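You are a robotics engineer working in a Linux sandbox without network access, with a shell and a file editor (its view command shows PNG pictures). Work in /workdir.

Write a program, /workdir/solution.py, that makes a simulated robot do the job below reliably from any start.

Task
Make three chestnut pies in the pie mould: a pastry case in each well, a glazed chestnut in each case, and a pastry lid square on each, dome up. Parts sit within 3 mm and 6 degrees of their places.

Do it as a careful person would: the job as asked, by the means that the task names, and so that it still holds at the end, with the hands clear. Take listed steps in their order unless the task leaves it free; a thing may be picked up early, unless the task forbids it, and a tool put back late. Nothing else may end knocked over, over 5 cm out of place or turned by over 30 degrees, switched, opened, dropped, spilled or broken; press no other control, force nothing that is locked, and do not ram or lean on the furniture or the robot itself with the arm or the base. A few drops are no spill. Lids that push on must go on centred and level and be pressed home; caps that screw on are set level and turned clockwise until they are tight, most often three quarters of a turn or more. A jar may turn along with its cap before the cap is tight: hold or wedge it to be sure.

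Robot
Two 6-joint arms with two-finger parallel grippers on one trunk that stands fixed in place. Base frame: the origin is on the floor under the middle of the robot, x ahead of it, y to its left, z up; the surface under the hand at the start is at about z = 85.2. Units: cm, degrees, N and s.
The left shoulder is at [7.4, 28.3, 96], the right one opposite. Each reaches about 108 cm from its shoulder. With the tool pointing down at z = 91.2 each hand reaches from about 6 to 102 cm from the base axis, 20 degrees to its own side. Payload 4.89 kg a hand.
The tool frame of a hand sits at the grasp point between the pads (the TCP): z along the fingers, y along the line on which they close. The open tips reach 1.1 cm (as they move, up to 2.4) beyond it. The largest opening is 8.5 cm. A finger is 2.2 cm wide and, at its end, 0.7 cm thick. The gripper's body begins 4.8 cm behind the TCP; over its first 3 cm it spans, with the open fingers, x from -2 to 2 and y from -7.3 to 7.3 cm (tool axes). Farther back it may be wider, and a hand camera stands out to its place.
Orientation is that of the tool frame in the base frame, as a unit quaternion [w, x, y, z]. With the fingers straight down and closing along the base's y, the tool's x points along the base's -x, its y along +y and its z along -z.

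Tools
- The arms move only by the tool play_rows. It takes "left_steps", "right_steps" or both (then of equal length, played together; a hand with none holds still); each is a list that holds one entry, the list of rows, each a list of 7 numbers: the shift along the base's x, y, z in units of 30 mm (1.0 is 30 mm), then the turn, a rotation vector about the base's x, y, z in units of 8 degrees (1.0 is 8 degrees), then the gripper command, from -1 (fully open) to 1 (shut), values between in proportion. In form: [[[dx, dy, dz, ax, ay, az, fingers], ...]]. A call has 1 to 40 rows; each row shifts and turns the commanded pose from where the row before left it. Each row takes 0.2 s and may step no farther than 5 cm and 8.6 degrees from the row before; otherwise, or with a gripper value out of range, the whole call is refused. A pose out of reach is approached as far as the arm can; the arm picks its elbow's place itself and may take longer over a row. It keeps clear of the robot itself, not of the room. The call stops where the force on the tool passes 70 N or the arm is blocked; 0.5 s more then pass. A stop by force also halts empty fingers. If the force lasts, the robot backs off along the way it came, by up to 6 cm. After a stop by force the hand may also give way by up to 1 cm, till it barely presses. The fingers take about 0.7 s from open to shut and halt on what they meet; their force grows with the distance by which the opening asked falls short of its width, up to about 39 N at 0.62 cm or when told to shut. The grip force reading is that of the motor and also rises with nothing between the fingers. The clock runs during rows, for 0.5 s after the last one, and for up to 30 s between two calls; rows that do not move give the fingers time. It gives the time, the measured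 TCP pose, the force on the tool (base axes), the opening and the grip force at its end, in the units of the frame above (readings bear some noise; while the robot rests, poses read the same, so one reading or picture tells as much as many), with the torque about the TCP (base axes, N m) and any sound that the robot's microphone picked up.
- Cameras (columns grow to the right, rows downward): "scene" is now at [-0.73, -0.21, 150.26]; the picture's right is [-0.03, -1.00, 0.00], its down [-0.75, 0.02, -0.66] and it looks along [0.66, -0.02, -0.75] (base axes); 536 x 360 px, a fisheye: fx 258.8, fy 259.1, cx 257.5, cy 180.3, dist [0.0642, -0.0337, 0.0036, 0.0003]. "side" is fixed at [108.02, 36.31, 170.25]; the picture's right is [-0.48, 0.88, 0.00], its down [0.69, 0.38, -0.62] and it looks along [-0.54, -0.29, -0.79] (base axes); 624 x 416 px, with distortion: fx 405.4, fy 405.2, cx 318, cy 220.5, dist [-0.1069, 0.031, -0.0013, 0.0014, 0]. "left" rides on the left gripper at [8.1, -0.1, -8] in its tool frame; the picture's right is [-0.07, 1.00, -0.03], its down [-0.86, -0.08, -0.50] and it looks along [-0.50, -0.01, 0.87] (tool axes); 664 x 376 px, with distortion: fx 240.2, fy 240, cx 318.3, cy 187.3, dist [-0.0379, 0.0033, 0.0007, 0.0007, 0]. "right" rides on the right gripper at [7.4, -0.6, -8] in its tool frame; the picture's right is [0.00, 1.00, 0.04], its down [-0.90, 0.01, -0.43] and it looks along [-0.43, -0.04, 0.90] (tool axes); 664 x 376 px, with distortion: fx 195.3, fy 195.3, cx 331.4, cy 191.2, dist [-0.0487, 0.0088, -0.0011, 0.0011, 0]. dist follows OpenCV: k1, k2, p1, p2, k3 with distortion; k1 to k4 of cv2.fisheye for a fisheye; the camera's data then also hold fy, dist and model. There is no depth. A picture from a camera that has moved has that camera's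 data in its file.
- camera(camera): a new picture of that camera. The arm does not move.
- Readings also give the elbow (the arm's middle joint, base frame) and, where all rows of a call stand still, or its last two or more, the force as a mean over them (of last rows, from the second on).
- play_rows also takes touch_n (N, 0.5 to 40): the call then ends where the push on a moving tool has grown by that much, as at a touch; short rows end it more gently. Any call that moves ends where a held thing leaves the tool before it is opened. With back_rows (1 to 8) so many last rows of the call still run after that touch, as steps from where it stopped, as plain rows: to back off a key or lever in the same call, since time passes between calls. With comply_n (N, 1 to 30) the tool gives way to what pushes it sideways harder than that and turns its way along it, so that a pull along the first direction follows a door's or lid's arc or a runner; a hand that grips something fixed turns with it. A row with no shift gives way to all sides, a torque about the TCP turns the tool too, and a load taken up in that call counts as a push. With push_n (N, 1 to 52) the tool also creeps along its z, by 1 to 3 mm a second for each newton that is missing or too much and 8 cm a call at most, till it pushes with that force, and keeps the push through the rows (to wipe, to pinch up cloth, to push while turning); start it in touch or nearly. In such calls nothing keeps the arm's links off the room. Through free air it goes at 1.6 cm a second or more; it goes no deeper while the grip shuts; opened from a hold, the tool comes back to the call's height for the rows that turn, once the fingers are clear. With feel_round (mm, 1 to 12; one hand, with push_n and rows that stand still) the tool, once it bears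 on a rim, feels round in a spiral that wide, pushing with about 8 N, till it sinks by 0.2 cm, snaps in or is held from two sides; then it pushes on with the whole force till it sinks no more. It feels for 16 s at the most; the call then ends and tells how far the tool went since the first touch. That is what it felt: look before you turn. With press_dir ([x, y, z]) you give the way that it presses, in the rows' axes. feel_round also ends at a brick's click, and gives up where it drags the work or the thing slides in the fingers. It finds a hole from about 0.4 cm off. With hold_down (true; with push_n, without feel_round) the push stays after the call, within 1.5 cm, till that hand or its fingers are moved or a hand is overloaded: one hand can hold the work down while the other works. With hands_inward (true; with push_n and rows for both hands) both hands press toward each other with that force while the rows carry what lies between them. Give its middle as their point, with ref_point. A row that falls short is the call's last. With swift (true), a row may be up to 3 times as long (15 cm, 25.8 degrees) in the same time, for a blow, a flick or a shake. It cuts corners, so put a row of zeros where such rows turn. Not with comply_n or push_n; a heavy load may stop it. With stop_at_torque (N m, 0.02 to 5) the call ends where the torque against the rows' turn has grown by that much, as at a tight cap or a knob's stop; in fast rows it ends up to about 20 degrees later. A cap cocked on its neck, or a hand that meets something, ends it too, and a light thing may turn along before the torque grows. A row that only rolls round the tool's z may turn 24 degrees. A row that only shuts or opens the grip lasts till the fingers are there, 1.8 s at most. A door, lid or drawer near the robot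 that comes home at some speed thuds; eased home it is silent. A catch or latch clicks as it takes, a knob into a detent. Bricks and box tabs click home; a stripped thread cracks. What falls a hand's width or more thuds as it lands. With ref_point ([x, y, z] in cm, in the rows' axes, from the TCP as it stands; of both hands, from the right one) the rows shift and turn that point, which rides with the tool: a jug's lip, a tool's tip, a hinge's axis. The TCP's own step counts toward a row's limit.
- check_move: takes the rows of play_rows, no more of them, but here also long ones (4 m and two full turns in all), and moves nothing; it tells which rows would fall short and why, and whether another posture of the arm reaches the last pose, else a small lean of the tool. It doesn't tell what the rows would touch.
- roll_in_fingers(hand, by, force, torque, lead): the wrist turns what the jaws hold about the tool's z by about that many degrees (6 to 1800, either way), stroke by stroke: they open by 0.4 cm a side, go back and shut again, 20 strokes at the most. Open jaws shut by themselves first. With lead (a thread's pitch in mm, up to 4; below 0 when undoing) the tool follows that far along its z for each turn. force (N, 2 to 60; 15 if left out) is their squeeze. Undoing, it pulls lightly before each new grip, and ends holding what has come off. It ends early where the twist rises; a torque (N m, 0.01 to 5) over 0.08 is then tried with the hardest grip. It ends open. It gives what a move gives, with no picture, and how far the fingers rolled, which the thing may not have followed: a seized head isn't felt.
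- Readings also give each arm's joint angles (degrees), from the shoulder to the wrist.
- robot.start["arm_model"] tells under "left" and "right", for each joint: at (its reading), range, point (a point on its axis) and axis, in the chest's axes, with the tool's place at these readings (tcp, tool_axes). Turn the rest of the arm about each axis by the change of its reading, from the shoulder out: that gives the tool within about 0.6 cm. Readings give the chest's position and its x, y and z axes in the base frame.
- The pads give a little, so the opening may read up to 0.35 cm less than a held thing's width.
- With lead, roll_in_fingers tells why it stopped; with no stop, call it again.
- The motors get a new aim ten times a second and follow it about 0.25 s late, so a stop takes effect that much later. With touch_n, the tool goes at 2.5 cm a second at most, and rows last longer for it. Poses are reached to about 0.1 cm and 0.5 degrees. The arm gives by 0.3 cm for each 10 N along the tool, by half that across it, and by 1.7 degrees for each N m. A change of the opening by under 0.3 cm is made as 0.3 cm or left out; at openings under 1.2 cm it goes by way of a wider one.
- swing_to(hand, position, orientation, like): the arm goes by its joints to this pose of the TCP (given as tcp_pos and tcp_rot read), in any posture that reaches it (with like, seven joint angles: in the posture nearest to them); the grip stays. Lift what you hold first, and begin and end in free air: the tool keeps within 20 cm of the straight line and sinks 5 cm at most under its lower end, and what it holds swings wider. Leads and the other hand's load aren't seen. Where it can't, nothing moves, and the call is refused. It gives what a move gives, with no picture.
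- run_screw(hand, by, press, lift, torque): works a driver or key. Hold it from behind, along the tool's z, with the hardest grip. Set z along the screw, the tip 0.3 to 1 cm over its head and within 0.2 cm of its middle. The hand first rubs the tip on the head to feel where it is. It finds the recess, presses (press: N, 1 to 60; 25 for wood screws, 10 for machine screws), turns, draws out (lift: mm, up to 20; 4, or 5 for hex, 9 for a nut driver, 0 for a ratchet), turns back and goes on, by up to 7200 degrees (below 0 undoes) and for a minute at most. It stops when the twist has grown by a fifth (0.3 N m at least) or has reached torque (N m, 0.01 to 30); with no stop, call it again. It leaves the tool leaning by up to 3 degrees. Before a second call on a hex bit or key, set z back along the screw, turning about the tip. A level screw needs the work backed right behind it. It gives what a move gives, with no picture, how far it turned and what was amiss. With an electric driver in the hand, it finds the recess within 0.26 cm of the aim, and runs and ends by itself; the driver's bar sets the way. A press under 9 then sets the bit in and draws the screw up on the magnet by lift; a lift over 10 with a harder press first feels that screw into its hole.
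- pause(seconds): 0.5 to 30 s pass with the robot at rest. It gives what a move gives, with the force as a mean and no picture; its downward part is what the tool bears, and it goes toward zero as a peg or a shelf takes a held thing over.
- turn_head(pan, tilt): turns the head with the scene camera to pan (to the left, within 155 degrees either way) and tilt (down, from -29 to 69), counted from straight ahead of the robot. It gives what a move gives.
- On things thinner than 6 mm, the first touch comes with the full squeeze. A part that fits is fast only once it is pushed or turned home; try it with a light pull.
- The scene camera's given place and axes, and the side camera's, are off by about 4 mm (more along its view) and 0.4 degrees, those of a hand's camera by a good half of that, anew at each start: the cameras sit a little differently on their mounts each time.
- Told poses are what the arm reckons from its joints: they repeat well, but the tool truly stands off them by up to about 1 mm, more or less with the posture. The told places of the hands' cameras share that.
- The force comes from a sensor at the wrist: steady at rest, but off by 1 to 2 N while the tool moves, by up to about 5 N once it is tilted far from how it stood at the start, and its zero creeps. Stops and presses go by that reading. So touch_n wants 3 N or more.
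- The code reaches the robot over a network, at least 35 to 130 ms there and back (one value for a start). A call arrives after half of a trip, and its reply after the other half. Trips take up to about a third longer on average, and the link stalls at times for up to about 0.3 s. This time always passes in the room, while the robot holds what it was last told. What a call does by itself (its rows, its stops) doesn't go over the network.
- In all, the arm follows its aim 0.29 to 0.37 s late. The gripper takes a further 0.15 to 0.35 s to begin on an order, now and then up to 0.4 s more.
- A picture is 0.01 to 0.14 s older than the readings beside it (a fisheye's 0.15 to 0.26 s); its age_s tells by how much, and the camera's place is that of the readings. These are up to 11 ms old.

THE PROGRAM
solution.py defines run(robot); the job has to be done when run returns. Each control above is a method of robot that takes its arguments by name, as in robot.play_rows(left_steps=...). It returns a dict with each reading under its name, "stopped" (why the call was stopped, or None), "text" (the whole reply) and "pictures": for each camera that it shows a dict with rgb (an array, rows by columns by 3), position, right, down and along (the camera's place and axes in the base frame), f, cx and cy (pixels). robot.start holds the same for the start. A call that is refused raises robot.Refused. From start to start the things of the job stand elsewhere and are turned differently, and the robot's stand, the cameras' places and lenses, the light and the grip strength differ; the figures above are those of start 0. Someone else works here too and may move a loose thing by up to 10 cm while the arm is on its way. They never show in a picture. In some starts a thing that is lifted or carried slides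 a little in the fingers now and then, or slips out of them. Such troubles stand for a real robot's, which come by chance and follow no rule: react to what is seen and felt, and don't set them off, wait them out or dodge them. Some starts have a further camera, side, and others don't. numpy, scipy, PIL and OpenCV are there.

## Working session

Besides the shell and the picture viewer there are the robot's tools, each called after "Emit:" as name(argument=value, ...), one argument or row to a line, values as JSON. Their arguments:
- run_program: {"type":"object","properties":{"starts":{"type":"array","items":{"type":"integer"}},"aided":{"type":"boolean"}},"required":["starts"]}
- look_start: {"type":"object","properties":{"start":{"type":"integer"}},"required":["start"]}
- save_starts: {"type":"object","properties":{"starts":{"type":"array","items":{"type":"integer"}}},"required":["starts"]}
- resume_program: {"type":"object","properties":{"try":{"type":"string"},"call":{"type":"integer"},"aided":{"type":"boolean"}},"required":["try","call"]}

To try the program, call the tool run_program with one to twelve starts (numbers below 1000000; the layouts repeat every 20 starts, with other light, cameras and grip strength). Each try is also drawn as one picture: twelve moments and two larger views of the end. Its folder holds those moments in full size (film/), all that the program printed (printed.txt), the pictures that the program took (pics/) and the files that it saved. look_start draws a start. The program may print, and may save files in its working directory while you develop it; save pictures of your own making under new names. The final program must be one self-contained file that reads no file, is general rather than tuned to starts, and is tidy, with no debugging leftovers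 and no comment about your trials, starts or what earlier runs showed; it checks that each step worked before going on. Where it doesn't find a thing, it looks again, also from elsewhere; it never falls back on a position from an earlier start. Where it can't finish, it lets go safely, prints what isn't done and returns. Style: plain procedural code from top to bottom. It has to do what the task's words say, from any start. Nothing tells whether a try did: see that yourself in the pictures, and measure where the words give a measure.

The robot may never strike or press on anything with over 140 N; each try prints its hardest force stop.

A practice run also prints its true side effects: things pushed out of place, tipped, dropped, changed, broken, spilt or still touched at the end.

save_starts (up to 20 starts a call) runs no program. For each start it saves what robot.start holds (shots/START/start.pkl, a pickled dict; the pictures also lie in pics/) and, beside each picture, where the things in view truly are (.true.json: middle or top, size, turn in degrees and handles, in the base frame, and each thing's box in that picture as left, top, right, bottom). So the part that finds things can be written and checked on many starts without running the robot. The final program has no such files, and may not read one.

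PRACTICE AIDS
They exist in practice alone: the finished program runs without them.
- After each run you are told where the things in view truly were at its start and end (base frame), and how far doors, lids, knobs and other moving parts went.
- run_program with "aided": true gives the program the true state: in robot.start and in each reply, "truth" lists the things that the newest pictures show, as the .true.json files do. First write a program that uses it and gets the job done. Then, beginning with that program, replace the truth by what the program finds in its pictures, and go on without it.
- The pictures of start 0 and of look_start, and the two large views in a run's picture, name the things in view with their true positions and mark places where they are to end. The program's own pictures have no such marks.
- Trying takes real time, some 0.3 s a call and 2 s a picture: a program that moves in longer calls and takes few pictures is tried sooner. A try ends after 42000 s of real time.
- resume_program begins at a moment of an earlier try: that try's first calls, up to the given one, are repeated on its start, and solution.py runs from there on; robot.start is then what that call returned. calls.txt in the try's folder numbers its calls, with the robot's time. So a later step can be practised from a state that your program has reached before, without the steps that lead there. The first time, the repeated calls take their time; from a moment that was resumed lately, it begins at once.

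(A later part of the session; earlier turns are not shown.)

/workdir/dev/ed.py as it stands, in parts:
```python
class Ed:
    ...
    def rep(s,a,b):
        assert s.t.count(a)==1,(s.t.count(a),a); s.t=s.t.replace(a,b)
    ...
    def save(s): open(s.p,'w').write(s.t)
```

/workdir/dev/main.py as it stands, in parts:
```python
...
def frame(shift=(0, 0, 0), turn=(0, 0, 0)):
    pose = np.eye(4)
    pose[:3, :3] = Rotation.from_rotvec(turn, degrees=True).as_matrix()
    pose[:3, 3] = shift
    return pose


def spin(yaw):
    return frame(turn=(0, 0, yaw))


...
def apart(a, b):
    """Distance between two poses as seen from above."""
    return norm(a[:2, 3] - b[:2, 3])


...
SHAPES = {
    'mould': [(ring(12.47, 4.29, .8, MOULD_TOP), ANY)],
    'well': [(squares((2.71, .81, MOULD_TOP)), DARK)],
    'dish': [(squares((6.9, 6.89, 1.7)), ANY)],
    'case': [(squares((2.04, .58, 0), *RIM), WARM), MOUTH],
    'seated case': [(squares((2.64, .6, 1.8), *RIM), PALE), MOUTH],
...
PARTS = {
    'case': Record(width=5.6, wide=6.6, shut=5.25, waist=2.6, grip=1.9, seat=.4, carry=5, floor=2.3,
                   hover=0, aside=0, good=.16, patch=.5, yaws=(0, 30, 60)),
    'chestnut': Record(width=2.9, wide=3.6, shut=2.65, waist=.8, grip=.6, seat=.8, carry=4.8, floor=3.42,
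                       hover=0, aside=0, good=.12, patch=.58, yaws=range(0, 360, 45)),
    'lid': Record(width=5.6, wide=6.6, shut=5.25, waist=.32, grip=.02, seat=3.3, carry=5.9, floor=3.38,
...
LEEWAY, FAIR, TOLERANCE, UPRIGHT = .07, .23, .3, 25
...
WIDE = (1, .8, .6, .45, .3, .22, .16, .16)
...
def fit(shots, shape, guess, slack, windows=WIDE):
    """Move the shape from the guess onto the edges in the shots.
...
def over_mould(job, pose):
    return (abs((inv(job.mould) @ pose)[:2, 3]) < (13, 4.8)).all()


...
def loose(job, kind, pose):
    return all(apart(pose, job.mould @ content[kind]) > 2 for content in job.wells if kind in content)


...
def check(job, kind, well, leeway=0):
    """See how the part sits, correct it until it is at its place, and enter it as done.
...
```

```bash
cd /workdir && sed -n 840,1260p dev/main.py
```

```text
    return True


def in_hand(job, kind, way, shot):
    """The tool in the held part's frame, as the shot shows it; as it was planned if the shot is unclear."""
    squeeze = 1 if kind == 'chestnut' else (reading(job, 'finger_gap') + .1) / PARTS[kind].width
    shape = moved(np.diag([1, squeeze, 1, 1]) @ spin(-way.yaw), SHAPES[kind])
    slack = (.4, .1, .25, 0, 0, 4) if kind == 'chestnut' else (.4, .1, .25, 2, 6, 2)
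    guess = tool(job) @ inv(way.hold)
    fits = [fit([shot], shape, guess @ frame((x, 0, z)), slack, NARROW)
            for x, z in product((0, -.5, .5), (0, -.4, -.8))]
    found = max(fits, key=lambda f: quality(f) - .3 * norm((f.pose - guess)[:3, 3]))
    hide(shot, placed(found.pose, 1.05 * shape[0][0]))
    return inv(found.pose) @ tool(job) if found.outer > .3 and found.inner > .5 else way.hold


def place(job, kind, way):
    """Carry the held part over its well, see how it hangs and set it in; False if it didn't get there."""
    part = PARTS[kind]
    for _ in range(3):
        move(job, above(job, raised(job.aim, 1), part.carry + way.hold[2, 3]), pace=1.5)
        cost, _, yaw = best_put(job, job.hand, kind, way.hold, [way.well])
        if cost >= OUT_OF_REACH or not holding(job):
            break
        target = seat(job, way.well, kind) @ spin(yaw)
        move(job, target @ frame((-part.aside, 0, part.carry - part.seat)) @ way.hold, pace=3)
        if not holding(job):
            break
        shot = snap(job)
        hold = in_hand(job, kind, way, shot)
        if not track_mould(job, shot):
            follow_mould(job)
            continue
        if kind == 'chestnut':
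            hold = frame(placed(spin(-way.yaw), LEAD) + (hold - way.hold)[:3, 3] * (1, 0, 0)) @ way.hold
        hand = raised(seat(job, way.well, kind), part.hover) @ spin(yaw) @ hold
        gap = reading(job, 'finger_gap')
        hand = job.left_at = raised(hand, max(0, counter(job) + part.floor - fingertips(hand, gap)[:, 2].min()))
        if move(job, raised(hand, .9), pace=.4, feel=True) > .35 or move(job, hand, pace=.12, feel=True) > .35:
            continue
        let_go(job, kind)
        return True
    put_back(job, kind)
    job.slipped = kind
    return False


# ---------------------------------------------------------------- checking and correcting

def colour_at(shot, points):
    return np.median(sample(shot.rgb, project(shot, points)), (0, 1))


def bring_out_red(shot, case):
    """Count colours from that of this case, and redness in a way that keeps its shaded inside dark."""
    shot.rgb /= colour_at(shot, placed(case, [squares((2.5, .7, CASE_HEIGHT))]))
    shot.maps[RED][:] = shot.rgb @ (5, -5, 0)


def inspect(job, kind, well):
    """Measure from above how the part lies in its well; None unless it lies flat at its seat's height."""
    yaws = sorted((wrap(yaw_of(job.mould) + yaw) for yaw in QUARTERS),
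                  key=lambda yaw: abs(yaw - yaw_of(job.aim @ DOWN)) - 2 * abs(wrap(yaw - yaw_of(job.mould), 180)))
    for _ in range(2):
        shot = look(job, raised(seat(job, well), 3), 15, yaws)
        if track_mould(job, shot, but=well):
            break
        follow_mould(job)
    flat, shape = (1, 1, 0, 0, 0, 40), SHAPES.get('seated ' + kind, SHAPES[kind])
    if kind == 'chestnut':
        case = fit([shot], SHAPES['seated case'], job.mould @ job.wells[well]['case'], flat, NARROW)
        if sure(case):
            job.wells[well]['case'] = inv(job.mould) @ case.pose
        bring_out_red(shot, job.mould @ job.wells[well]['case'])
    found = best_fit(shot, kind, shape, seat(job, well, kind), flat)
    if kind == 'chestnut':
        red, green, _ = colour_at(shot, placed(found.pose, skin(SLICES[2:-2], range(45, 136, 15))))
        return found.pose if red / green + found.outer / 5 > 1.25 else None
    free = fit([shot], shape, found.pose, (1, 1, .5, 8, 8, 20))
    # A pastry that is a little out of shape seems to lie too low, and tilted as well.
    rise = (free.pose - found.pose)[2, 3]
    lies_flat = -.9 < rise < .35 and tilt_of(free.pose) + 8 * min(rise, 0) < 6.5
    return found.pose if sure(free) and lies_flat and (kind == 'case' or free.inner > .7) else None


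def adjust(job, kind, well, pose):
    """Take hold of a pastry that lies a little off and ease it to its place."""
    part, target = PARTS[kind], seat(job, well, kind)
    pose = frame(pose[:3, 3]) @ spin(yaw_of(target) + wrap(yaw_of(pose) - yaw_of(target), 90))
    hand = easiest(job, [pose @ spin(yaw) for yaw in QUARTERS], part.grip + .12, part.shut)
    travel(job, raised(hand, 2.4), part.wide)
    close_on(job, kind, hand)
    goal = target @ inv(pose) @ hand
    move(job, raised(goal, .3), pace=.2, feel=True)
    move(job, raised(goal, part.hover), pace=.12, feel=True)
    let_go(job, kind)


def nudge(job, well, chestnut, side, push):
    """Push the chestnut's crown in from one side with the back of a finger, the other being outside the case."""
    axes = frame((job.mould @ job.wells[well]['case'])[:3, 3]) @ spin(yaw_of(job.mould) + side)
    end = np.clip(placed(inv(axes) @ chestnut, CROWN)[0] + CROWN_RADIUS - push, .3, 1.4)
    gap, depth = max(1.4, 2.3 - end), CASE_HEIGHT - .95
    begin = easiest(job, [axes @ frame((2.1 + gap / 2, 0, 0)) @ spin(yaw) for yaw in (90, 270)], depth, gap)
    travel(job, raised(begin, 1.3), gap)
    move(job, begin, pace=.12, feel=True)
    move(job, frame((end - 1.4) * axes[:3, 0]) @ begin, pace=.12, feel=True)
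    move(job, raised(begin, 1.5), pace=.5)


def check(job, kind, well, leeway=0):
    """See how the part sits, correct it until it is at its place, and enter it as done.

    What threw a lid off may have jolted the chestnut under it, so such a lid is laid aside at first.
    """
    pose, further = inspect(job, kind, well), dict.fromkeys(QUARTERS, 0)
    for count in range(9):
        if pose is None or misfit(job, kind, well, pose) < min(FAIR, PARTS[kind].good + leeway + .012 * count):
            break
        if kind == 'chestnut':
            side = round(np.degrees(np.arctan2(*(inv(seat(job, well, kind)) @ pose)[1::-1, 3])) / 90) * 90 % 360
            nudge(job, well, pose, side, offset(job, well, pose, side) + further[side])
            pose = inspect(job, kind, well)
            further[side] += 0 if pose is None else .7 * offset(job, well, pose, side)
        elif kind == 'lid' and len(job.laid_aside[kind]) < 4:
            lay_aside(job, kind, pose, [])
            return False
        else:
            adjust(job, kind, well, pose)
            pose = inspect(job, kind, well)
    if pose is not None:
        job.wells[well][kind] = inv(job.mould) @ pose
    return pose is not None


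def review(job, kind):
    """Check anew which wells have a part of this kind at its place."""
    for well, content in enumerate(job.wells):
        content.pop(kind, None)
        if well in open_wells(job, kind) and not attempt(job, check, kind, well, LEEWAY):
            job.slipped = kind


def offset(job, well, chestnut, side):
    return (inv(seat(job, well, 'chestnut') @ spin(side)) @ chestnut)[0, 3]


# ---------------------------------------------------------------- setting fallen parts upright

def strays(job, kind, around, near):
    """The patches of the part's colour near a pose that no part that lies as it should accounts for."""
    shot, found = look(job, around, 32, slant=.33), []
    known = in_mould(job) + [body_of(name, pose) for name, pose in near + loose_parts(job, kind, shot, around, 19)]
    view = hide_surroundings(shot, SHAPES[kind][0][1], known)
    while len(found) < 3 and (middle := spot_stray([view], kind, on_counter(job, around), 13)) is not None:
        found.append(middle)
        view = without(view, [body_of(kind, raised(middle, -1))])
    return found


def survey(job, kind, around, known):
    """Measure from three sides how a part lies, whichever way up; None if there is no such part."""
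    part, shots = PARTS[kind], [look(job, around, 17, roll=roll, slant=.7) for roll in (0, -100, 100)]
    centre = frame((0, 0, body_of(kind)[:, 2].max() / 2))
    shape, slack, guesses = moved(inv(centre), SHAPES[kind]), (1, 1, 1, 25, 25, 25), [around @ centre]
    beside = spot_stray([without(shot, known) for shot in shots], kind, on_counter(job, around), .7 * part.width)
    if beside is not None:
        # What shows beside the known things may be only the edge of a part that lies on them.
        whole = spot_stray(shots, kind, on_counter(job, beside), .5 * part.width)
        middles = (beside, 0), (whole, 1), (spot_at(job, kind, beside, 0).pose @ centre, 1)
        guesses += [middle @ spin(side) @ frame((-doubt, 0, 0), (0, tilt, 0)) @ spin(yaw)
                    for middle, doubt in middles if middle is not None
                    for side, tilt, yaw in product(range(0, 360, 60), range(0, 180, 32), part.yaws[::2])]
    rough = sorted((fit(shots, shape, guess, slack, WIDE[:5]) for guess in guesses), key=quality)
    found = max((fit(shots, shape, f.pose, slack, NARROW) for f in rough[-24:]), key=quality)
    pose, clear = found.pose @ inv(centre), max(found.outer, found.inner) > .68 and quality(found) > 1.15
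    return pose if clear and loose(job, kind, pose) and body_of(kind, pose)[:, 2].min() > counter(job) - .6 else None


def plan_lift(job, kind, pose, others):
    """The grip on a fallen part that lets the wrist turn it farthest toward upright.

    angle is the fingers' lean against the part, bite how far they reach past its waist.
    """
    part, outlines, options = PARTS[kind], obstacles(job, others), []
    ground = max(counter(job), body_of(kind, pose)[:, 2].min())
    yaws = range(0, 360, 30) if kind == 'chestnut' else QUARTERS
    for yaw, angle, bite in product(yaws, range(-180, 180, 5), (.7, .45, .2, 0, -.3, -.6)):
        take = pose @ spin(yaw) @ frame((0, 0, part.waist), (0, angle, 0)) @ raised(DOWN, tip(part.shut) - bite)
        firm = bite >= .2 - .9 * abs(np.sin(np.radians(angle))) * (kind != 'chestnut')
        if not firm or tilt_of(take @ DOWN) > 46 or take[2, 0] < -.38:
            continue
        lean = np.clip(angle, -20, 60)
        cost = effort(job.hand, take) + .1 * abs(angle - lean) + .03 * (tilt_of(take @ DOWN) + abs(lean)) - 2 * bite
        cost += 10 * abs(take[2, 1]) + 25 * crowding(take, part.wide, outlines) + 15 * failures_of(job, take)
        # Along the row of wells, other lids may lie close by without having been made out.
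        cost += 8 * abs(take[:3, 1] @ job.mould[:3, 0]) * (kind == 'lid' and over_mould(job, pose))
        cost += 60 * max(0, ground + .05 - fingertips(take, part.shut)[:, 2].min())
        options.append(Record(cost=cost, take=take, yaw=yaw, lean=lean, tilt=lean - angle, bite=bite,
                              hold=frame([*-pose[:2, 3], -ground]) @ take))
    return min(options, key=lambda option: option.cost)


def rolling(kind, lift, place):
    """Tool poses that set the part down and roll it over its edge, turning it between the pads."""
    part, hands = PARTS[kind], []
    tilts = np.linspace(lift.tilt, np.clip(lift.tilt, -25, 25), 1 + int(abs(lift.tilt) / 15))
    body = body_of(kind, spin(-lift.yaw)) - (0, 0, part.waist)
    heights = np.array([-placed(frame(turn=(0, tilt, 0)), body)[:, 2].min() for tilt in tilts])
    run = np.cumsum(heights * np.radians(np.diff(tilts, prepend=tilts[0])))
    press = np.linspace(.2, .5, len(tilts)) * (abs(lift.tilt) > 60)
    for x, z in zip(run - .6 * run[-1], heights - press):
        hand = place @ frame((x, 0, z), (0, lift.lean, 0)) @ raised(DOWN, tip(part.shut) - lift.bite)
        hands.append(raised(hand, max(0, place[2, 3] + .15 - fingertips(hand, part.shut)[:, 2].min())))
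    return hands


def plan_landing(job, kind, lift, others):
    """Tool poses that lay the lifted part down on a place from which a pastry was taken.

    A chestnut rolls over only one way; one that faces the other way is just turned round for now.
    """
    bodies, options = np.vstack([*others, body_of('mould', job.mould)]), []
    turn_round = kind == 'chestnut' and lift.tilt > 60
    for place, yaw in product(job.cleared, range(0, 360, 15)):
        if turn_round:
            hands, last = [place @ spin(yaw) @ lift.hold], place @ spin(yaw + 180) @ lift.hold
        else:
            hands = rolling(kind, lift, place @ spin(yaw))
            last = raised(hands[-1], 4)
        room = min(norm((bodies - at[:3, 3])[:, :2], axis=1).min() for at in (place, hands[0] @ frame((0, 0, -6))))
        cost = effort(job.hand, hands[0]) + effort(job.hand, last) + max(0, 8 - room) + apart(place, lift.take) / 30
        cost += 20 * sum(apart(place, used) < 6 for used in job.laid_aside[kind])
        if cost + lift.cost < OUT_OF_REACH:
            options.append(Record(cost=cost, hands=hands))
    if not options:
        raise RuntimeError(f'a fallen {kind} is out of reach')
    return min(options, key=lambda option: option.cost).hands


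def lay_aside(job, kind, pose, others):
    """Lift the part and lay it down on a clear place, as nearly upright as one grip allows."""
    job.left_at, job.slipped = pose, kind
    lift = plan_lift(job, kind, pose, others)
    hands = plan_landing(job, kind, lift, others)
    travel(job, above(job, lift.take @ frame((0, 0, -5))), PARTS[kind].wide)
    close_on(job, kind, lift.take)
    job.taken_at = lift.take
    move(job, above(job, lift.take, 11), pace=1)
    move(job, above(job, hands[0], 10.5), pace=2.5)
    if holding(job):
        job.taken_at = job.left_at = hands[0]
        move(job, raised(hands[0], 1), pace=.5, feel=True)
        for hand in hands:
            move(job, hand, pace=.3, feel=True)
        let_go(job, kind)
        job.laid_aside[kind].append(hands[-1])
    job.taken_at = None


def rescue(job, kind, suspect, others):
    """Set the part at this place upright; False if there is none, or only a chestnut that lies well."""
    pose = survey(job, kind, suspect, others + in_mould(job))
    # An upright chestnut fits as well squarely upside down, but it can't come to rest so.
    if pose is None or (kind == 'chestnut' and not 15 < tilt_of(pose) < 168):
        return False
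    lay_aside(job, kind, pose, others)
    return True


# ---------------------------------------------------------------- the job

def best_hand(job, kind, spot):
    """The cost of fetching a part from this spot, and the hand for it."""
    return min((plan(job, hand, kind, spot.pose, ranked_wells(job, kind, spot.pose)).cost
                + 5 * (hand != job.hand) + 5 * (hand not in job.counters), hand) for hand in SIDE)


def sightings(job, kind):
    """Lists of places at which a loose part may lie: one for each overview, and the mould itself."""
    for count, shot in enumerate(overviews(job)):
        found = spot_parts(shot, kind, frame((58, 10, counter(job) + .5)), 58, (2, 2, 0, 0, 0, 40))
        spots = [spot_at(job, kind, f.pose, f.inner if kind == 'case' else f.outer - .2)
                 for f in found if f.outer > .33 and not over_mould(job, f.pose)]
        yield [spot for spot in spots if (spot.likeness > .2 or count > 0)
               and best_hand(job, kind, spot)[0] < OUT_OF_REACH]
        if count == 0:
            yield [spot_at(job, kind, seat(job, well), 1) for well in range(3)]


def go_to_spot(job, kind, spots):
    """Take the likeliest of the spots off the list and get the hand ready that suits it best."""
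    best = max(spot.likeness for spot in spots)
    _, hand, index = min((*best_hand(job, kind, spot), index)
                         for index, spot in enumerate(spots) if spot.likeness > best - .15)
    use(job, hand)
    if hand not in job.counters:
        calibrate(job)
    job.mould[2, 3] = counter(job)
    return spots.pop(index)


def bring(job, kind, spots):
    """Take a close look at one of the spots; set a fallen part there upright, or bring one to a well."""
    spot = go_to_spot(job, kind, spots)
    shot = look(job, spot.pose, 21)
    near, ways = loose_parts(job, kind, shot, spot.pose), []
    for name, pose in near:
        if name == kind:
            rest = sorted([spot, *spots], key=lambda other: -other.likeness)
            wells = ranked_wells(job, kind, pose, [other.pose for other in rest if apart(other.pose, pose) > 2.5])
            under = [well for well in wells if apart(pose, seat(job, well)) < 2]
            ways.append(plan(job, job.hand, kind, pose, under or wells, neighbours(near, pose)))
    way = min(ways, key=lambda way: way.cost + .3 * apart(way.pose, spot.pose) - 100 * over_mould(job, way.pose),
              default=None)
    spots[:] = [other for other in spots if all(apart(other.pose, seen.pose) > 2.5 for seen in ways)]
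    spots += [spot_at(job, kind, seen.pose, 1) for seen in ways if seen is not way]
    if way is None or job.slipped == kind:
        # From above, a chestnut looks much the same whichever way up it lies.
        suspects = [way.pose] if way and kind == 'chestnut' else strays(job, kind, spot.pose, near)
        suspects = [seen.pose for seen in ways if kind == 'lid' and over_mould(job, seen.pose)] + suspects
        if any(rescue(job, kind, suspect, neighbours(near, suspect)) for suspect in suspects):
            return
    if way:
        deliver(job, kind, way, shot)


def deliver(job, kind, way, shot):
    """Get the part to its place. One that goes missing on the way may have fallen on any well."""
    job.left_at = way.pose
    if kind == job.slipped == 'lid' and not over_mould(job, way.pose):
        check(job, 'chestnut', way.well, LEEWAY)
    done = apart(way.pose, seat(job, way.well)) < .9 and check(job, kind, way.well)
    if not done and way.cost < OUT_OF_REACH and pick(job, kind, way, shot):
        if place(job, kind, way):
            done = check(job, kind, way.well)
        else:
            review(job, kind)
        job.slipped = job.slipped if done else kind
    if done:
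        job.left_at = None


def next_step(job, kind, spots, search):
    """Find what is needed and work on one spot; True if there is nowhere left to look."""
    if not job.mould_seen:
        find_mould(job)
    if job.mould_seen and not spots:
        spots += next(filter(None, search), [])
    if not job.mould_seen or not spots:
        return True
    bring(job, kind, spots)
    return False


def fill(job, kind, spots):
    """Give each well that is ready for it a part of this kind, looking at these spots first."""
    wanted, search, steps = len(open_wells(job, kind)), sightings(job, kind), 0
    while open_wells(job, kind) and steps < 30:
        job.left_at = None
        if attempt(job, next_step, kind, spots, search):
            return
        if job.taken_at is not None:
            job.slipped = kind
            attempt(job, put_back, kind)
        if job.left_at is not None:
            spots.append(spot_at(job, kind, job.left_at, 1 + (job.slipped == kind)))
            if kind == job.slipped == 'lid':
                spots.append(spot_at(job, kind, job.mould, 3))
        steps += 1
        if len(open_wells(job, kind)) < wanted:
            wanted, search, steps = len(open_wells(job, kind)), sightings(job, kind), 0


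def run(robot):
    job = Record(robot=robot, readings=dict(robot.start), hand=None, parked=True, gap=OPEN, aim=None,
                 taken_at=None, left_at=None, slipped=None, failed_grips=[], cleared=[],
                 laid_aside={kind: [] for kind in PARTS}, mounts={hand: np.eye(4) for hand in SIDE}, counters={},
                 mould=frame((60, 10, COUNTER_GUESS)), mould_seen=False, wells=[{}, {}, {}])
    job.mould_search = overviews(job)
    use(job, 'right')
    attempt(job, use, 'left')
    for kind in PARTS:
        fill(job, kind, [])
        review(job, kind)
        fill(job, kind, [spot_at(job, kind, seat(job, well), 2) for well in open_wells(job, kind)])
    attempt(job, park)
    for well, content in enumerate(job.wells):
        for kind in PARTS:
            if kind not in content:
                print(f'not done: no {kind} at its place in well {well + 1}')
            elif misfit(job, kind, well, job.mould @ content[kind]) > TOLERANCE:
                print(f'not done: the {kind} in well {well + 1} is off its place')
```

```bash
cd /workdir && for f in dev/t63.py dev/dbg.py dev/e51.py dev/mk.sh dev/mkf.sh dev/faults.py dev/chk.py dev/ed.py; do echo "=== $f"; cat $f; done
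```

```text
=== dev/t63.py
import sys,time; sys.path.insert(0,'dev')
import glob,pickle,cv2,numpy as np, ds
from main import *
np.set_printoptions(precision=1,suppress=True,linewidth=200)
for d in sorted(g for p in sys.argv[1:] for g in glob.glob('data/%s*'%p)):
    S=pickle.load(open(d+'/shots.pkl','rb'))
    for i,s in enumerate(S):
        if s['tag']!='bring' or min(map(len,s['wells']))<2 or not s['truth']: continue
        job=Record(mould=s['mould'],wells=s['wells'])
        if apart(s['tool'],job.mould)>12: continue
        s['pic']['rgb']=cv2.imread('%s/%03d.png'%(d,i))[...,::-1].copy()
        shot=develop(s['pic']); shot.eye=shot.eye@s['mount']; hide_gripper(shot,s['tool'],s['gap']); t0=time.time()
        fits=[fit([shot],SHAPES['lid'],job.mould@frame((x,y,3.3),(0,0,yaw)),(1,1,.4,8,8,20),WIDE[2:]) for x,y,yaw in product(np.arange(-11,12),range(-2,3),PARTS['lid'].yaws)]
        out=[]
        for f in sorted(fits,key=lambda f:-f.inner):
            if loose(job,'lid',f.pose) and all(apart(f.pose,o.pose)>1 for o in out): out.append(f)
        T=[t for t in s['truth'] if t['name'].endswith('lid') and over_mould(job,frame(t['centre'])) and loose(job,'lid',frame(t['centre']))]
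        print(d[5:],i,'%.0fs'%(time.time()-t0),'true',*[str(placed(inv(job.mould),t['centre']))+'t%d'%t['tilt'] for t in T],'|',*['o%.2f i%.2f d%.1f;'%(f.outer,f.inner,min([norm(placed(f.pose,(0,0,.9))-t['centre']) for t in T],default=9)) for f in out[:len(T)+1]],flush=True)
=== dev/dbg.py


# ---- development wrappers
import os, pickle, functools, traceback
np.set_printoptions(precision=2, suppress=True, linewidth=170)
_D = Record(n=0, shots=[], job=None, log=open('log.txt', 'w'), ev=[], goal=None)
def _fmt(v):
    if isinstance(v, np.ndarray) and v.shape == (4, 4):
        T = v if v[2, 2] > 0 else v @ DOWN
        return '<%.2f %.2f %.2f y%.1f t%.1f>' % (*v[:3, 3], yaw_of(T), tilt_of(T))
    if isinstance(v, Record):
        if hasattr(v, 'outer'): return '%s o%.2f i%.2f s%.2f' % (_fmt(v.pose), v.outer, v.inner, v.seen)
        if hasattr(v, 'bite'): return 'lift(c%.0f %s q%d lean%d tilt%d bite%.1f)' % (v.cost, _fmt(v.take), v.yaw, v.lean, v.tilt, v.bite)
        if hasattr(v, 'cost'): return 'way(%s c%.0f %s q%d lean%.0f w%d)' % (v.hand, v.cost, _fmt(v.pose), v.yaw, tilt_of(v.hold @ DOWN), v.well)
        if hasattr(v, 'likeness'): return '(%.0f %.0f %.2f)' % (*v.pose[:2, 3], v.likeness)
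        return ''
    if isinstance(v, np.ndarray) and v.ndim == 2: return 'B'
    if isinstance(v, list): return '[' + ', '.join(_fmt(x) for x in v if not isinstance(x, tuple)) + ']'
    if isinstance(v, tuple): return ''
    if isinstance(v, float): return '%.2f' % v
    return str(v)
def _log(*a): _print('%.0f' % _D.job.readings['clock'], *a, file=_D.log, flush=True)
_print = print
def print(*a):
    _log('PRINT', *a); _D.ev.append('[%s]' % ' '.join(map(str, a)).replace('trouble: ', '').replace('the ', '')[:24])
_BIG = 'bring pick place nudge adjust draw_inward put_back calibrate follow_mould find_mould review survey lay_aside'.split()
def _wrap(name):
    if name not in globals(): return
    f = globals()[name]
    def g(*a, **k):
        if name in _BIG: _log(name.upper(), *[_fmt(x) for x in a])
        if name in _BIG and name not in ('pick', 'place'): _D.ev.append({'bring': a[1][:2] if name == 'bring' else '', 'review': '/', 'nudge': 'N', 'adjust': 'A', 'follow_mould': 'F', 'draw_inward': 'D', 'calibrate': 'C', 'find_mould': 'M'}.get(name, {'put_back': '', 'survey': 'S', 'lay_aside': 'U'}.get(name, name)))
        r = f(*a, **k); j = _D.job
        if name in ('spot_parts', 'spot_mould', 'spot_dish', 'pick', 'place', 'check'):
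            if not (name == 'spot_parts' and not r): _log('  ', name, a[1] if name == 'spot_parts' else '', '->', _fmt(r if name != 'spot_parts' else [x for x in r if quality(x) > .9]))
            if name in ('pick', 'place', 'check') and not r and _D.ev[-1] != 'D': _D.ev.append('!' + name)
        if name == 'in_hand': _log('   in_hand', _fmt(a[2].hold @ inv(r)), _fmt(_D.best)[-18:], reading(j, 'finger_gap'), reading(j, 'finger_force'))
        if name == 'plan_lift': _log('   plan_lift', _fmt(r)); _D.ev.append('(c%.0f l%d r%d)' % (r.cost, r.lean, r.tilt))
        if name == 'spot_stray': _log('   stray', _fmt(r))
        if name == 'survey':
            at = a[2] if r is None else r @ frame((0, 0, body_of(a[1])[:, 2].max() / 2))
            T = [t for s in _D.shots[-3:] for t in s['truth'] or [] if t['name'].endswith(a[1])]; t = min(T, key=lambda t: norm(t['centre'] - at[:3, 3]), default=None)
            text = '(%s%s)' % ('none' if r is None else 't%.0f' % tilt_of(r), '' if t is None else ' true t%d d%.1f' % (t['tilt'], norm(t['centre'] - at[:3, 3])))
            _log('   survey', at[:3, 3], text); _D.ev.append(text); _D.shots[-1]['survey'] = a[1:]
        if name == 'track_mould': _log('   track', r, _fmt(_D.last))
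        if name == 'calibrate': _log('   calibrated', _fmt(j.mould), j.mounts[j.hand][:3, 3])
        if name == 'inspect': _log('   inspect', a[1:], _fmt(inv(seat(j, a[2])) @ r) if r is not None else None, _fmt(_D.last)[-37:], 'TRUE', _true(a[1], seat(j, a[2], a[1]), [_D.shots[-1]]))
        if name == 'move': _D.goal = a[1]
        if name == 'grip': _log('   grip %.2f' % a[1], reading(j, 'finger_gap'), reading(j, 'finger_force'), reading(j, 'ft_force'), _fmt(tool(j)), 'err', (tool(j) - _D.goal)[:3, 3])
        if name == 'play' and r:
            _log('   STOP', r[:70], reading(j, 'ft_force'), _fmt(tool(j)), reading(j, 'finger_gap'), reading(j, 'finger_force'))
            if abs(np.array(a[1])).max() and _D.ev[-2:] != ['C', 'F']: _D.ev.append('slip' if 'left the tool' in r else 'touch')
        if name == 'fit':
            _D.last = r
            if _D.best is None or quality(r) > quality(_D.best): _D.best = r
        return r
    globals()[name] = g
def _true(kind, at, shots):
    for s in shots[::-1]:
        T = s['truth'] or []; M = [t for t in T if t['name'] == 'pie mould']
        P = [t for t in T if t['name'].endswith(kind) and norm(np.array(t['centre'][:2]) - at[:2, 3]) < 2.5]
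        if M and P:
            yaw = M[0]['yaw'] + np.clip(wrap(yaw_of(at) - M[0]['yaw'], 180), -.5, .5); yaw = yaw_of(at) + wrap(yaw - yaw_of(at), 180)
            d = placed(inv(frame(M[0]['centre'], (0, 0, yaw))), P[0]['centre']); d[0] = wrap(d[0], 8.2); d[2] -= {'case': .75, 'chestnut': .75, 'lid': 3.1}[kind]
            return np.r_[d, wrap(P[0]['yaw'] - yaw, 90), P[0]['tilt']]
for _n in _BIG + 'plan_lift spot_stray spot_parts spot_mould spot_dish check in_hand track_mould inspect grip play fit move'.split(): _wrap(_n)
_use, _run = use, run
def use(job, hand): _D.job = job; _use(job, hand)
def run(robot):
    d = '/workdir/data/' + os.path.basename(os.getcwd()); os.makedirs(d, exist_ok=True)
    def camera(camera):
        r = robot.camera(camera=camera); p = r['pictures'][camera]; j = _D.job; _D.best = None
        cv2.imwrite('%s/%03d.png' % (d, len(_D.shots)), p['rgb'][..., ::-1])
        tag = [f.name for f in traceback.extract_stack() if f.name not in ('g', 'camera', 'snap', 'look', '<listcomp>', '<genexpr>')][-1]
        _log('  pic', len(_D.shots), tag)
        _D.shots.append(dict(tag=tag, hand=camera, pic={k: v for k, v in p.items() if k != 'rgb'}, truth=r.get('truth'), tool=tool(j), gap=reading(j, 'finger_gap'), mount=j.mounts.get(camera), mould=j.mould.copy(), wells=[dict(w) for w in j.wells], clock=j.readings['clock'], state=dict(mounts=dict(j.mounts), counters=dict(j.counters), cleared=list(j.cleared))))
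        pickle.dump(_D.shots, open(d + '/shots.pkl', 'wb'))
        return r
    _run(Record(start=robot.start, Refused=robot.Refused, play_rows=robot.play_rows, pause=robot.pause, camera=camera))
    _print(' '.join(filter(None, _D.ev)).replace(' (', '(').replace('touch', 'T').replace(' !place', '')[:1000]); j = _D.job; camera('scene'); out = []; ok = True
    for k in PARTS:
        for w in range(3):
            t = _true(k, seat(j, w), _D.shots)
            out.append('--' if t is None else '%.2f' % norm(t[:3]) + ('/y%.0f' % t[3] if abs(t[3]) > 3 else '') + ('/t%d' % t[4] if t[4] else ''))
            ok &= t is not None and norm(t[:3]) < .3 and t[4] < 6 and (k == 'chestnut' or abs(t[3]) < 6)
        out.append('|')
    if _D.shots[-1]['truth']: _print('OK' if ok else 'BAD', *out, len(_D.shots), 'pics')
=== dev/e51.py


# ---- experiment: carry on from a recorded moment
def _run(robot):
    s = pickle.load(open('/workdir/data/061_start913/shots.pkl', 'rb'))[-1]
    job = Record(robot=robot, readings=dict(robot.start), hand=None, parked=True, gap=OPEN, aim=None,
                 taken_at=None, left_at=None, slipped='lid', failed_grips=[], laid_aside={k: [] for k in PARTS},
                 mould=s['mould'], mould_seen=True, wells=s['wells'], **s['state'])
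    job.mould_search = overviews(job)
    job.wells[min(range(3), key=lambda w: seat(job, w)[0, 3])].pop('lid')
    use(job, 'left'); job.left_at = job.mould
    review(job, 'lid')
    fill(job, 'lid', [spot_at(job, 'lid', job.left_at, 2), spot_at(job, 'lid', job.mould, 3)])
    review(job, 'lid'); park(job)
=== dev/mk.sh
cd /workdir; cat dev/main.py dev/dbg.py > solution.py; python -c "import ast;ast.parse(open('solution.py').read())"
=== dev/mkf.sh
cd /workdir; (cat dev/main.py dev/dbg.py dev/faults.py; echo "FAULTS = dict($1)") > solution.py; python -c "import ast;ast.parse(open('solution.py').read())"
=== dev/faults.py


# ---- fault injection
_F = Record(rng=np.random.default_rng(int(os.getcwd().split('start')[-1]) + int(os.path.basename(os.getcwd())[:3])), left=None, kind=None, row=None)
_move3, _place3 = move, place
def place(job, kind, way):
    _F.left = dict(FAULTS) if _F.left is None else _F.left
    _F.kind = kind if _F.left.get(kind, 0) and _F.rng.random() < .6 else None
    return _place3(job, kind, way)
def move(job, goal, pace=4, feel=False):
    if pace == 3 and _F.kind:
        kind, _F.kind, r = _F.kind, None, _F.rng; _F.left[kind] -= 1
        a, b = split(job.aim), split(goal); d = max(1, norm((a - b)[:2])); gap = job.gap
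        if r.random() < FAULTS.get('tilted', .4) and d > 14:
            at = raised(join(b + (a - b) * r.uniform(10, d - 3) / d), 3) @ frame(turn=(0, r.uniform(45, 70), 0))
            at = min((frame(at[:3, 3]) @ spin(y) @ frame(-at[:3, 3]) @ at for y in range(0, 360, 30)), key=lambda p: effort(job.hand, p))
            _move3(job, raised(job.aim, 3)); _move3(job, at); grip(job, 8); _move3(job, levelled(at @ DOWN) @ DOWN); _D.ev.append('DROP')
        else:
            u = max(0, 1 - r.uniform(0, 9) / d); v = max(0, u - 9 / d); _move3(job, join(a + (b - a) * v))
            step = (b - a)[:3] * (u - v) / 4; rows = [[*map(float, step / 3), 0, 0, 0, 1 - 2 * (gap + 1.2 * (k > 0)) / OPEN] for k in range(4)]
            job.readings.update(job.robot.play_rows(**{job.hand + '_steps': [rows]})); job.aim = tool(job); grip(job, gap + 1.2); _D.ev.append('drop')
        job.left_at = job.aim; job.gap = gap; _log('FAULT', _fmt(job.aim))
    return _move3(job, goal, pace, feel)
=== dev/chk.py
import sys, numpy as np
# line: start mx my yaw, then x y for case, chestnut, lid three times
for l in sys.stdin:
    v=list(map(float,l.split()))
    if not v: continue
    m=np.array(v[1:3]); P=np.array(v[4:]).reshape(9,2)-m
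    def err(yaw):
        a=np.radians(yaw); W=np.outer((-8.2,0,8.2),(np.cos(a),np.sin(a)))
        return np.linalg.norm(P[:,None]-W,axis=2).min(1)
    e=min((err(v[3]+d) for d in np.linspace(-.5,.5,11)),key=lambda e:(e**2).sum()).reshape(3,3).T
    print(int(v[0]),*['%s %s'%(k,' '.join('%.2f'%x for x in r)) for k,r in zip(('case','nut','lid'),e)],'max %.2f'%e.max())
=== dev/ed.py
class Ed:
    def __init__(s,p='/workdir/dev/main.py'): s.p=p; s.t=open(p).read()
    def rep(s,a,b):
        assert s.t.count(a)==1,(s.t.count(a),a); s.t=s.t.replace(a,b)
    def fn(s,name,text):
        import re
        a=s.t.index('\ndef %s('%name)+1; m=re.search(r'\n\n\n',s.t[a:]); b=a+m.start()+1 if m else len(s.t)
        s.t=s.t[:a]+text.strip('\n')+'\n'+s.t[b:] if text else s.t[:a]+s.t[b+2:]
    def save(s): open(s.p,'w').write(s.t)
```

```bash
cd /workdir && cp dev/main.py dev/main_v12.py && python - <<'EOF'
import sys; sys.path.insert(0,'dev')
from ed import Ed
e=Ed()
e.rep('''def survey(job, kind, around, known):''','''def lids_on_mould(job, shot):
    """The loose lids on the mould, the highest first; pastry on pastry shows only by its slits."""
    fits = [fit([shot], SHAPES['lid'], job.mould @ frame((x, y, PARTS['lid'].seat)) @ spin(yaw),
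                (1, 1, .4, 8, 8, 20), WIDE[2:])
            for x, y, yaw in product(range(-11, 12), range(-2, 3), PARTS['lid'].yaws)]
    lids = []
    for found in sorted(fits, key=quality, reverse=True):
        if found.inner > .78 and loose(job, 'lid', found.pose) and all(apart(found.pose, lid) > 1 for lid in lids):
            lids.append(found.pose)
    return sorted(lids, key=lambda lid: -lid[2, 3])


def survey(job, kind, around, known):''')
e.rep('''        suspects = [seen.pose for seen in ways if kind == 'lid' and over_mould(job, seen.pose)] + suspects
''','''        if kind == 'lid' and over_mould(job, spot.pose):
            suspects = lids_on_mould(job, shot) + suspects
''')
e.rep('''    if kind == job.slipped == 'lid' and not over_mould(job, way.pose):
        check(job, 'chestnut', way.well, LEEWAY)
''','''    if kind == job.slipped == 'lid' and not over_mould(job, way.pose) and not check(job, 'chestnut', way.well, LEEWAY):
        raise RuntimeError(f'the chestnut in well {way.well + 1} is not to be seen')
''')
e.save()
EOF
awk 'length>120' dev/main.py; cat dev/main.py dev/dbg.py dev/e51.py > solution.py
```

```text
(no output)
```

Emit:
resume_program(
  try="055_start913",
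  call=304,
  aided=true,
)

```text
start 913: the program ran to its end; ended at 994 s after 283 calls; force stops 0; side effects: none; picture: runs/067_start913/film.png
truly, at the start (base frame, cm): pie mould middle [65.4, -7.5, 86.6], turned -142.0 degrees; pastry case middle [36.0, -12.7, 87.6], turned 42.0 degrees; glazed chestnut middle [59.0, 5.2, 87.1], turned -149.0 degrees; pastry lid middle [82.8, 7.6, 87.0], turned 46.0 degrees; pastry case middle [82.4, 25.6, 87.0], turned 111.0 degrees; glazed chestnut middle [59.4, 11.7, 87.1], turned 140.0 degrees; pastry lid middle [42.9, -17.3, 87.0], turned 134.0 degrees; pastry case middle [74.7, 10.3, 87.6], turned 130.0 degrees; glazed chestnut middle [56.0, 8.1, 87.1], turned -126.0 degrees; pastry lid middle [48.9, -23.7, 87.0], turned 170.0 degrees; green board middle [41.8, -19.2, 85.8], turned 45.0 degrees; shallow chestnut dish middle [58.7, 7.7, 86.3], turned 46.0 degrees; blue board middle [75.5, 12.7, 85.8], turned 48.0 degrees
truly, at the end (base frame, cm): pie mould middle [65.4, -7.5, 86.6], turned -142.0 degrees; pastry case middle [71.8, -2.5, 87.4], turned 38.0 degrees; glazed chestnut middle [71.7, -2.5, 87.4], turned -136.0 degrees; pastry lid middle [71.8, -2.5, 89.7], turned -52.0 degrees; pastry case middle [58.9, -12.6, 87.4], turned 38.0 degrees; pastry lid middle [65.5, -7.6, 89.7], turned -52.0 degrees; pastry case middle [65.4, -7.5, 87.4], turned 124.0 degrees; glazed chestnut middle [58.9, -12.5, 87.4], turned -140.0 degrees; pastry lid middle [58.9, -12.6, 89.7], turned 38.0 degrees
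truly, parts that move: scale power button slides from 0 (shut) to 2 (open) mm: -0 at the start, -0 to -0 on the way, -0 at the end; scale tare button slides from 0 (shut) to 2 (open) mm: -0 at the start, -0 to -0 on the way, -0 at the end
/ F F !check !check F F !check li S(t1 true t0 d0.1) U(c1 l0 r0) li S(t10 true t10 d0.1) U(c-0 l-10 r0) li S(t0 true t0 d0.1) U(c1 l0 r0) slip T li li F U(c0 l0 r0) !check li li li N N A li A /
OK 0.09 0.05/y-4 0.08 | 0.18/y6 0.05 0.08 | 0.08 0.14 0.07 | 62 pics
```

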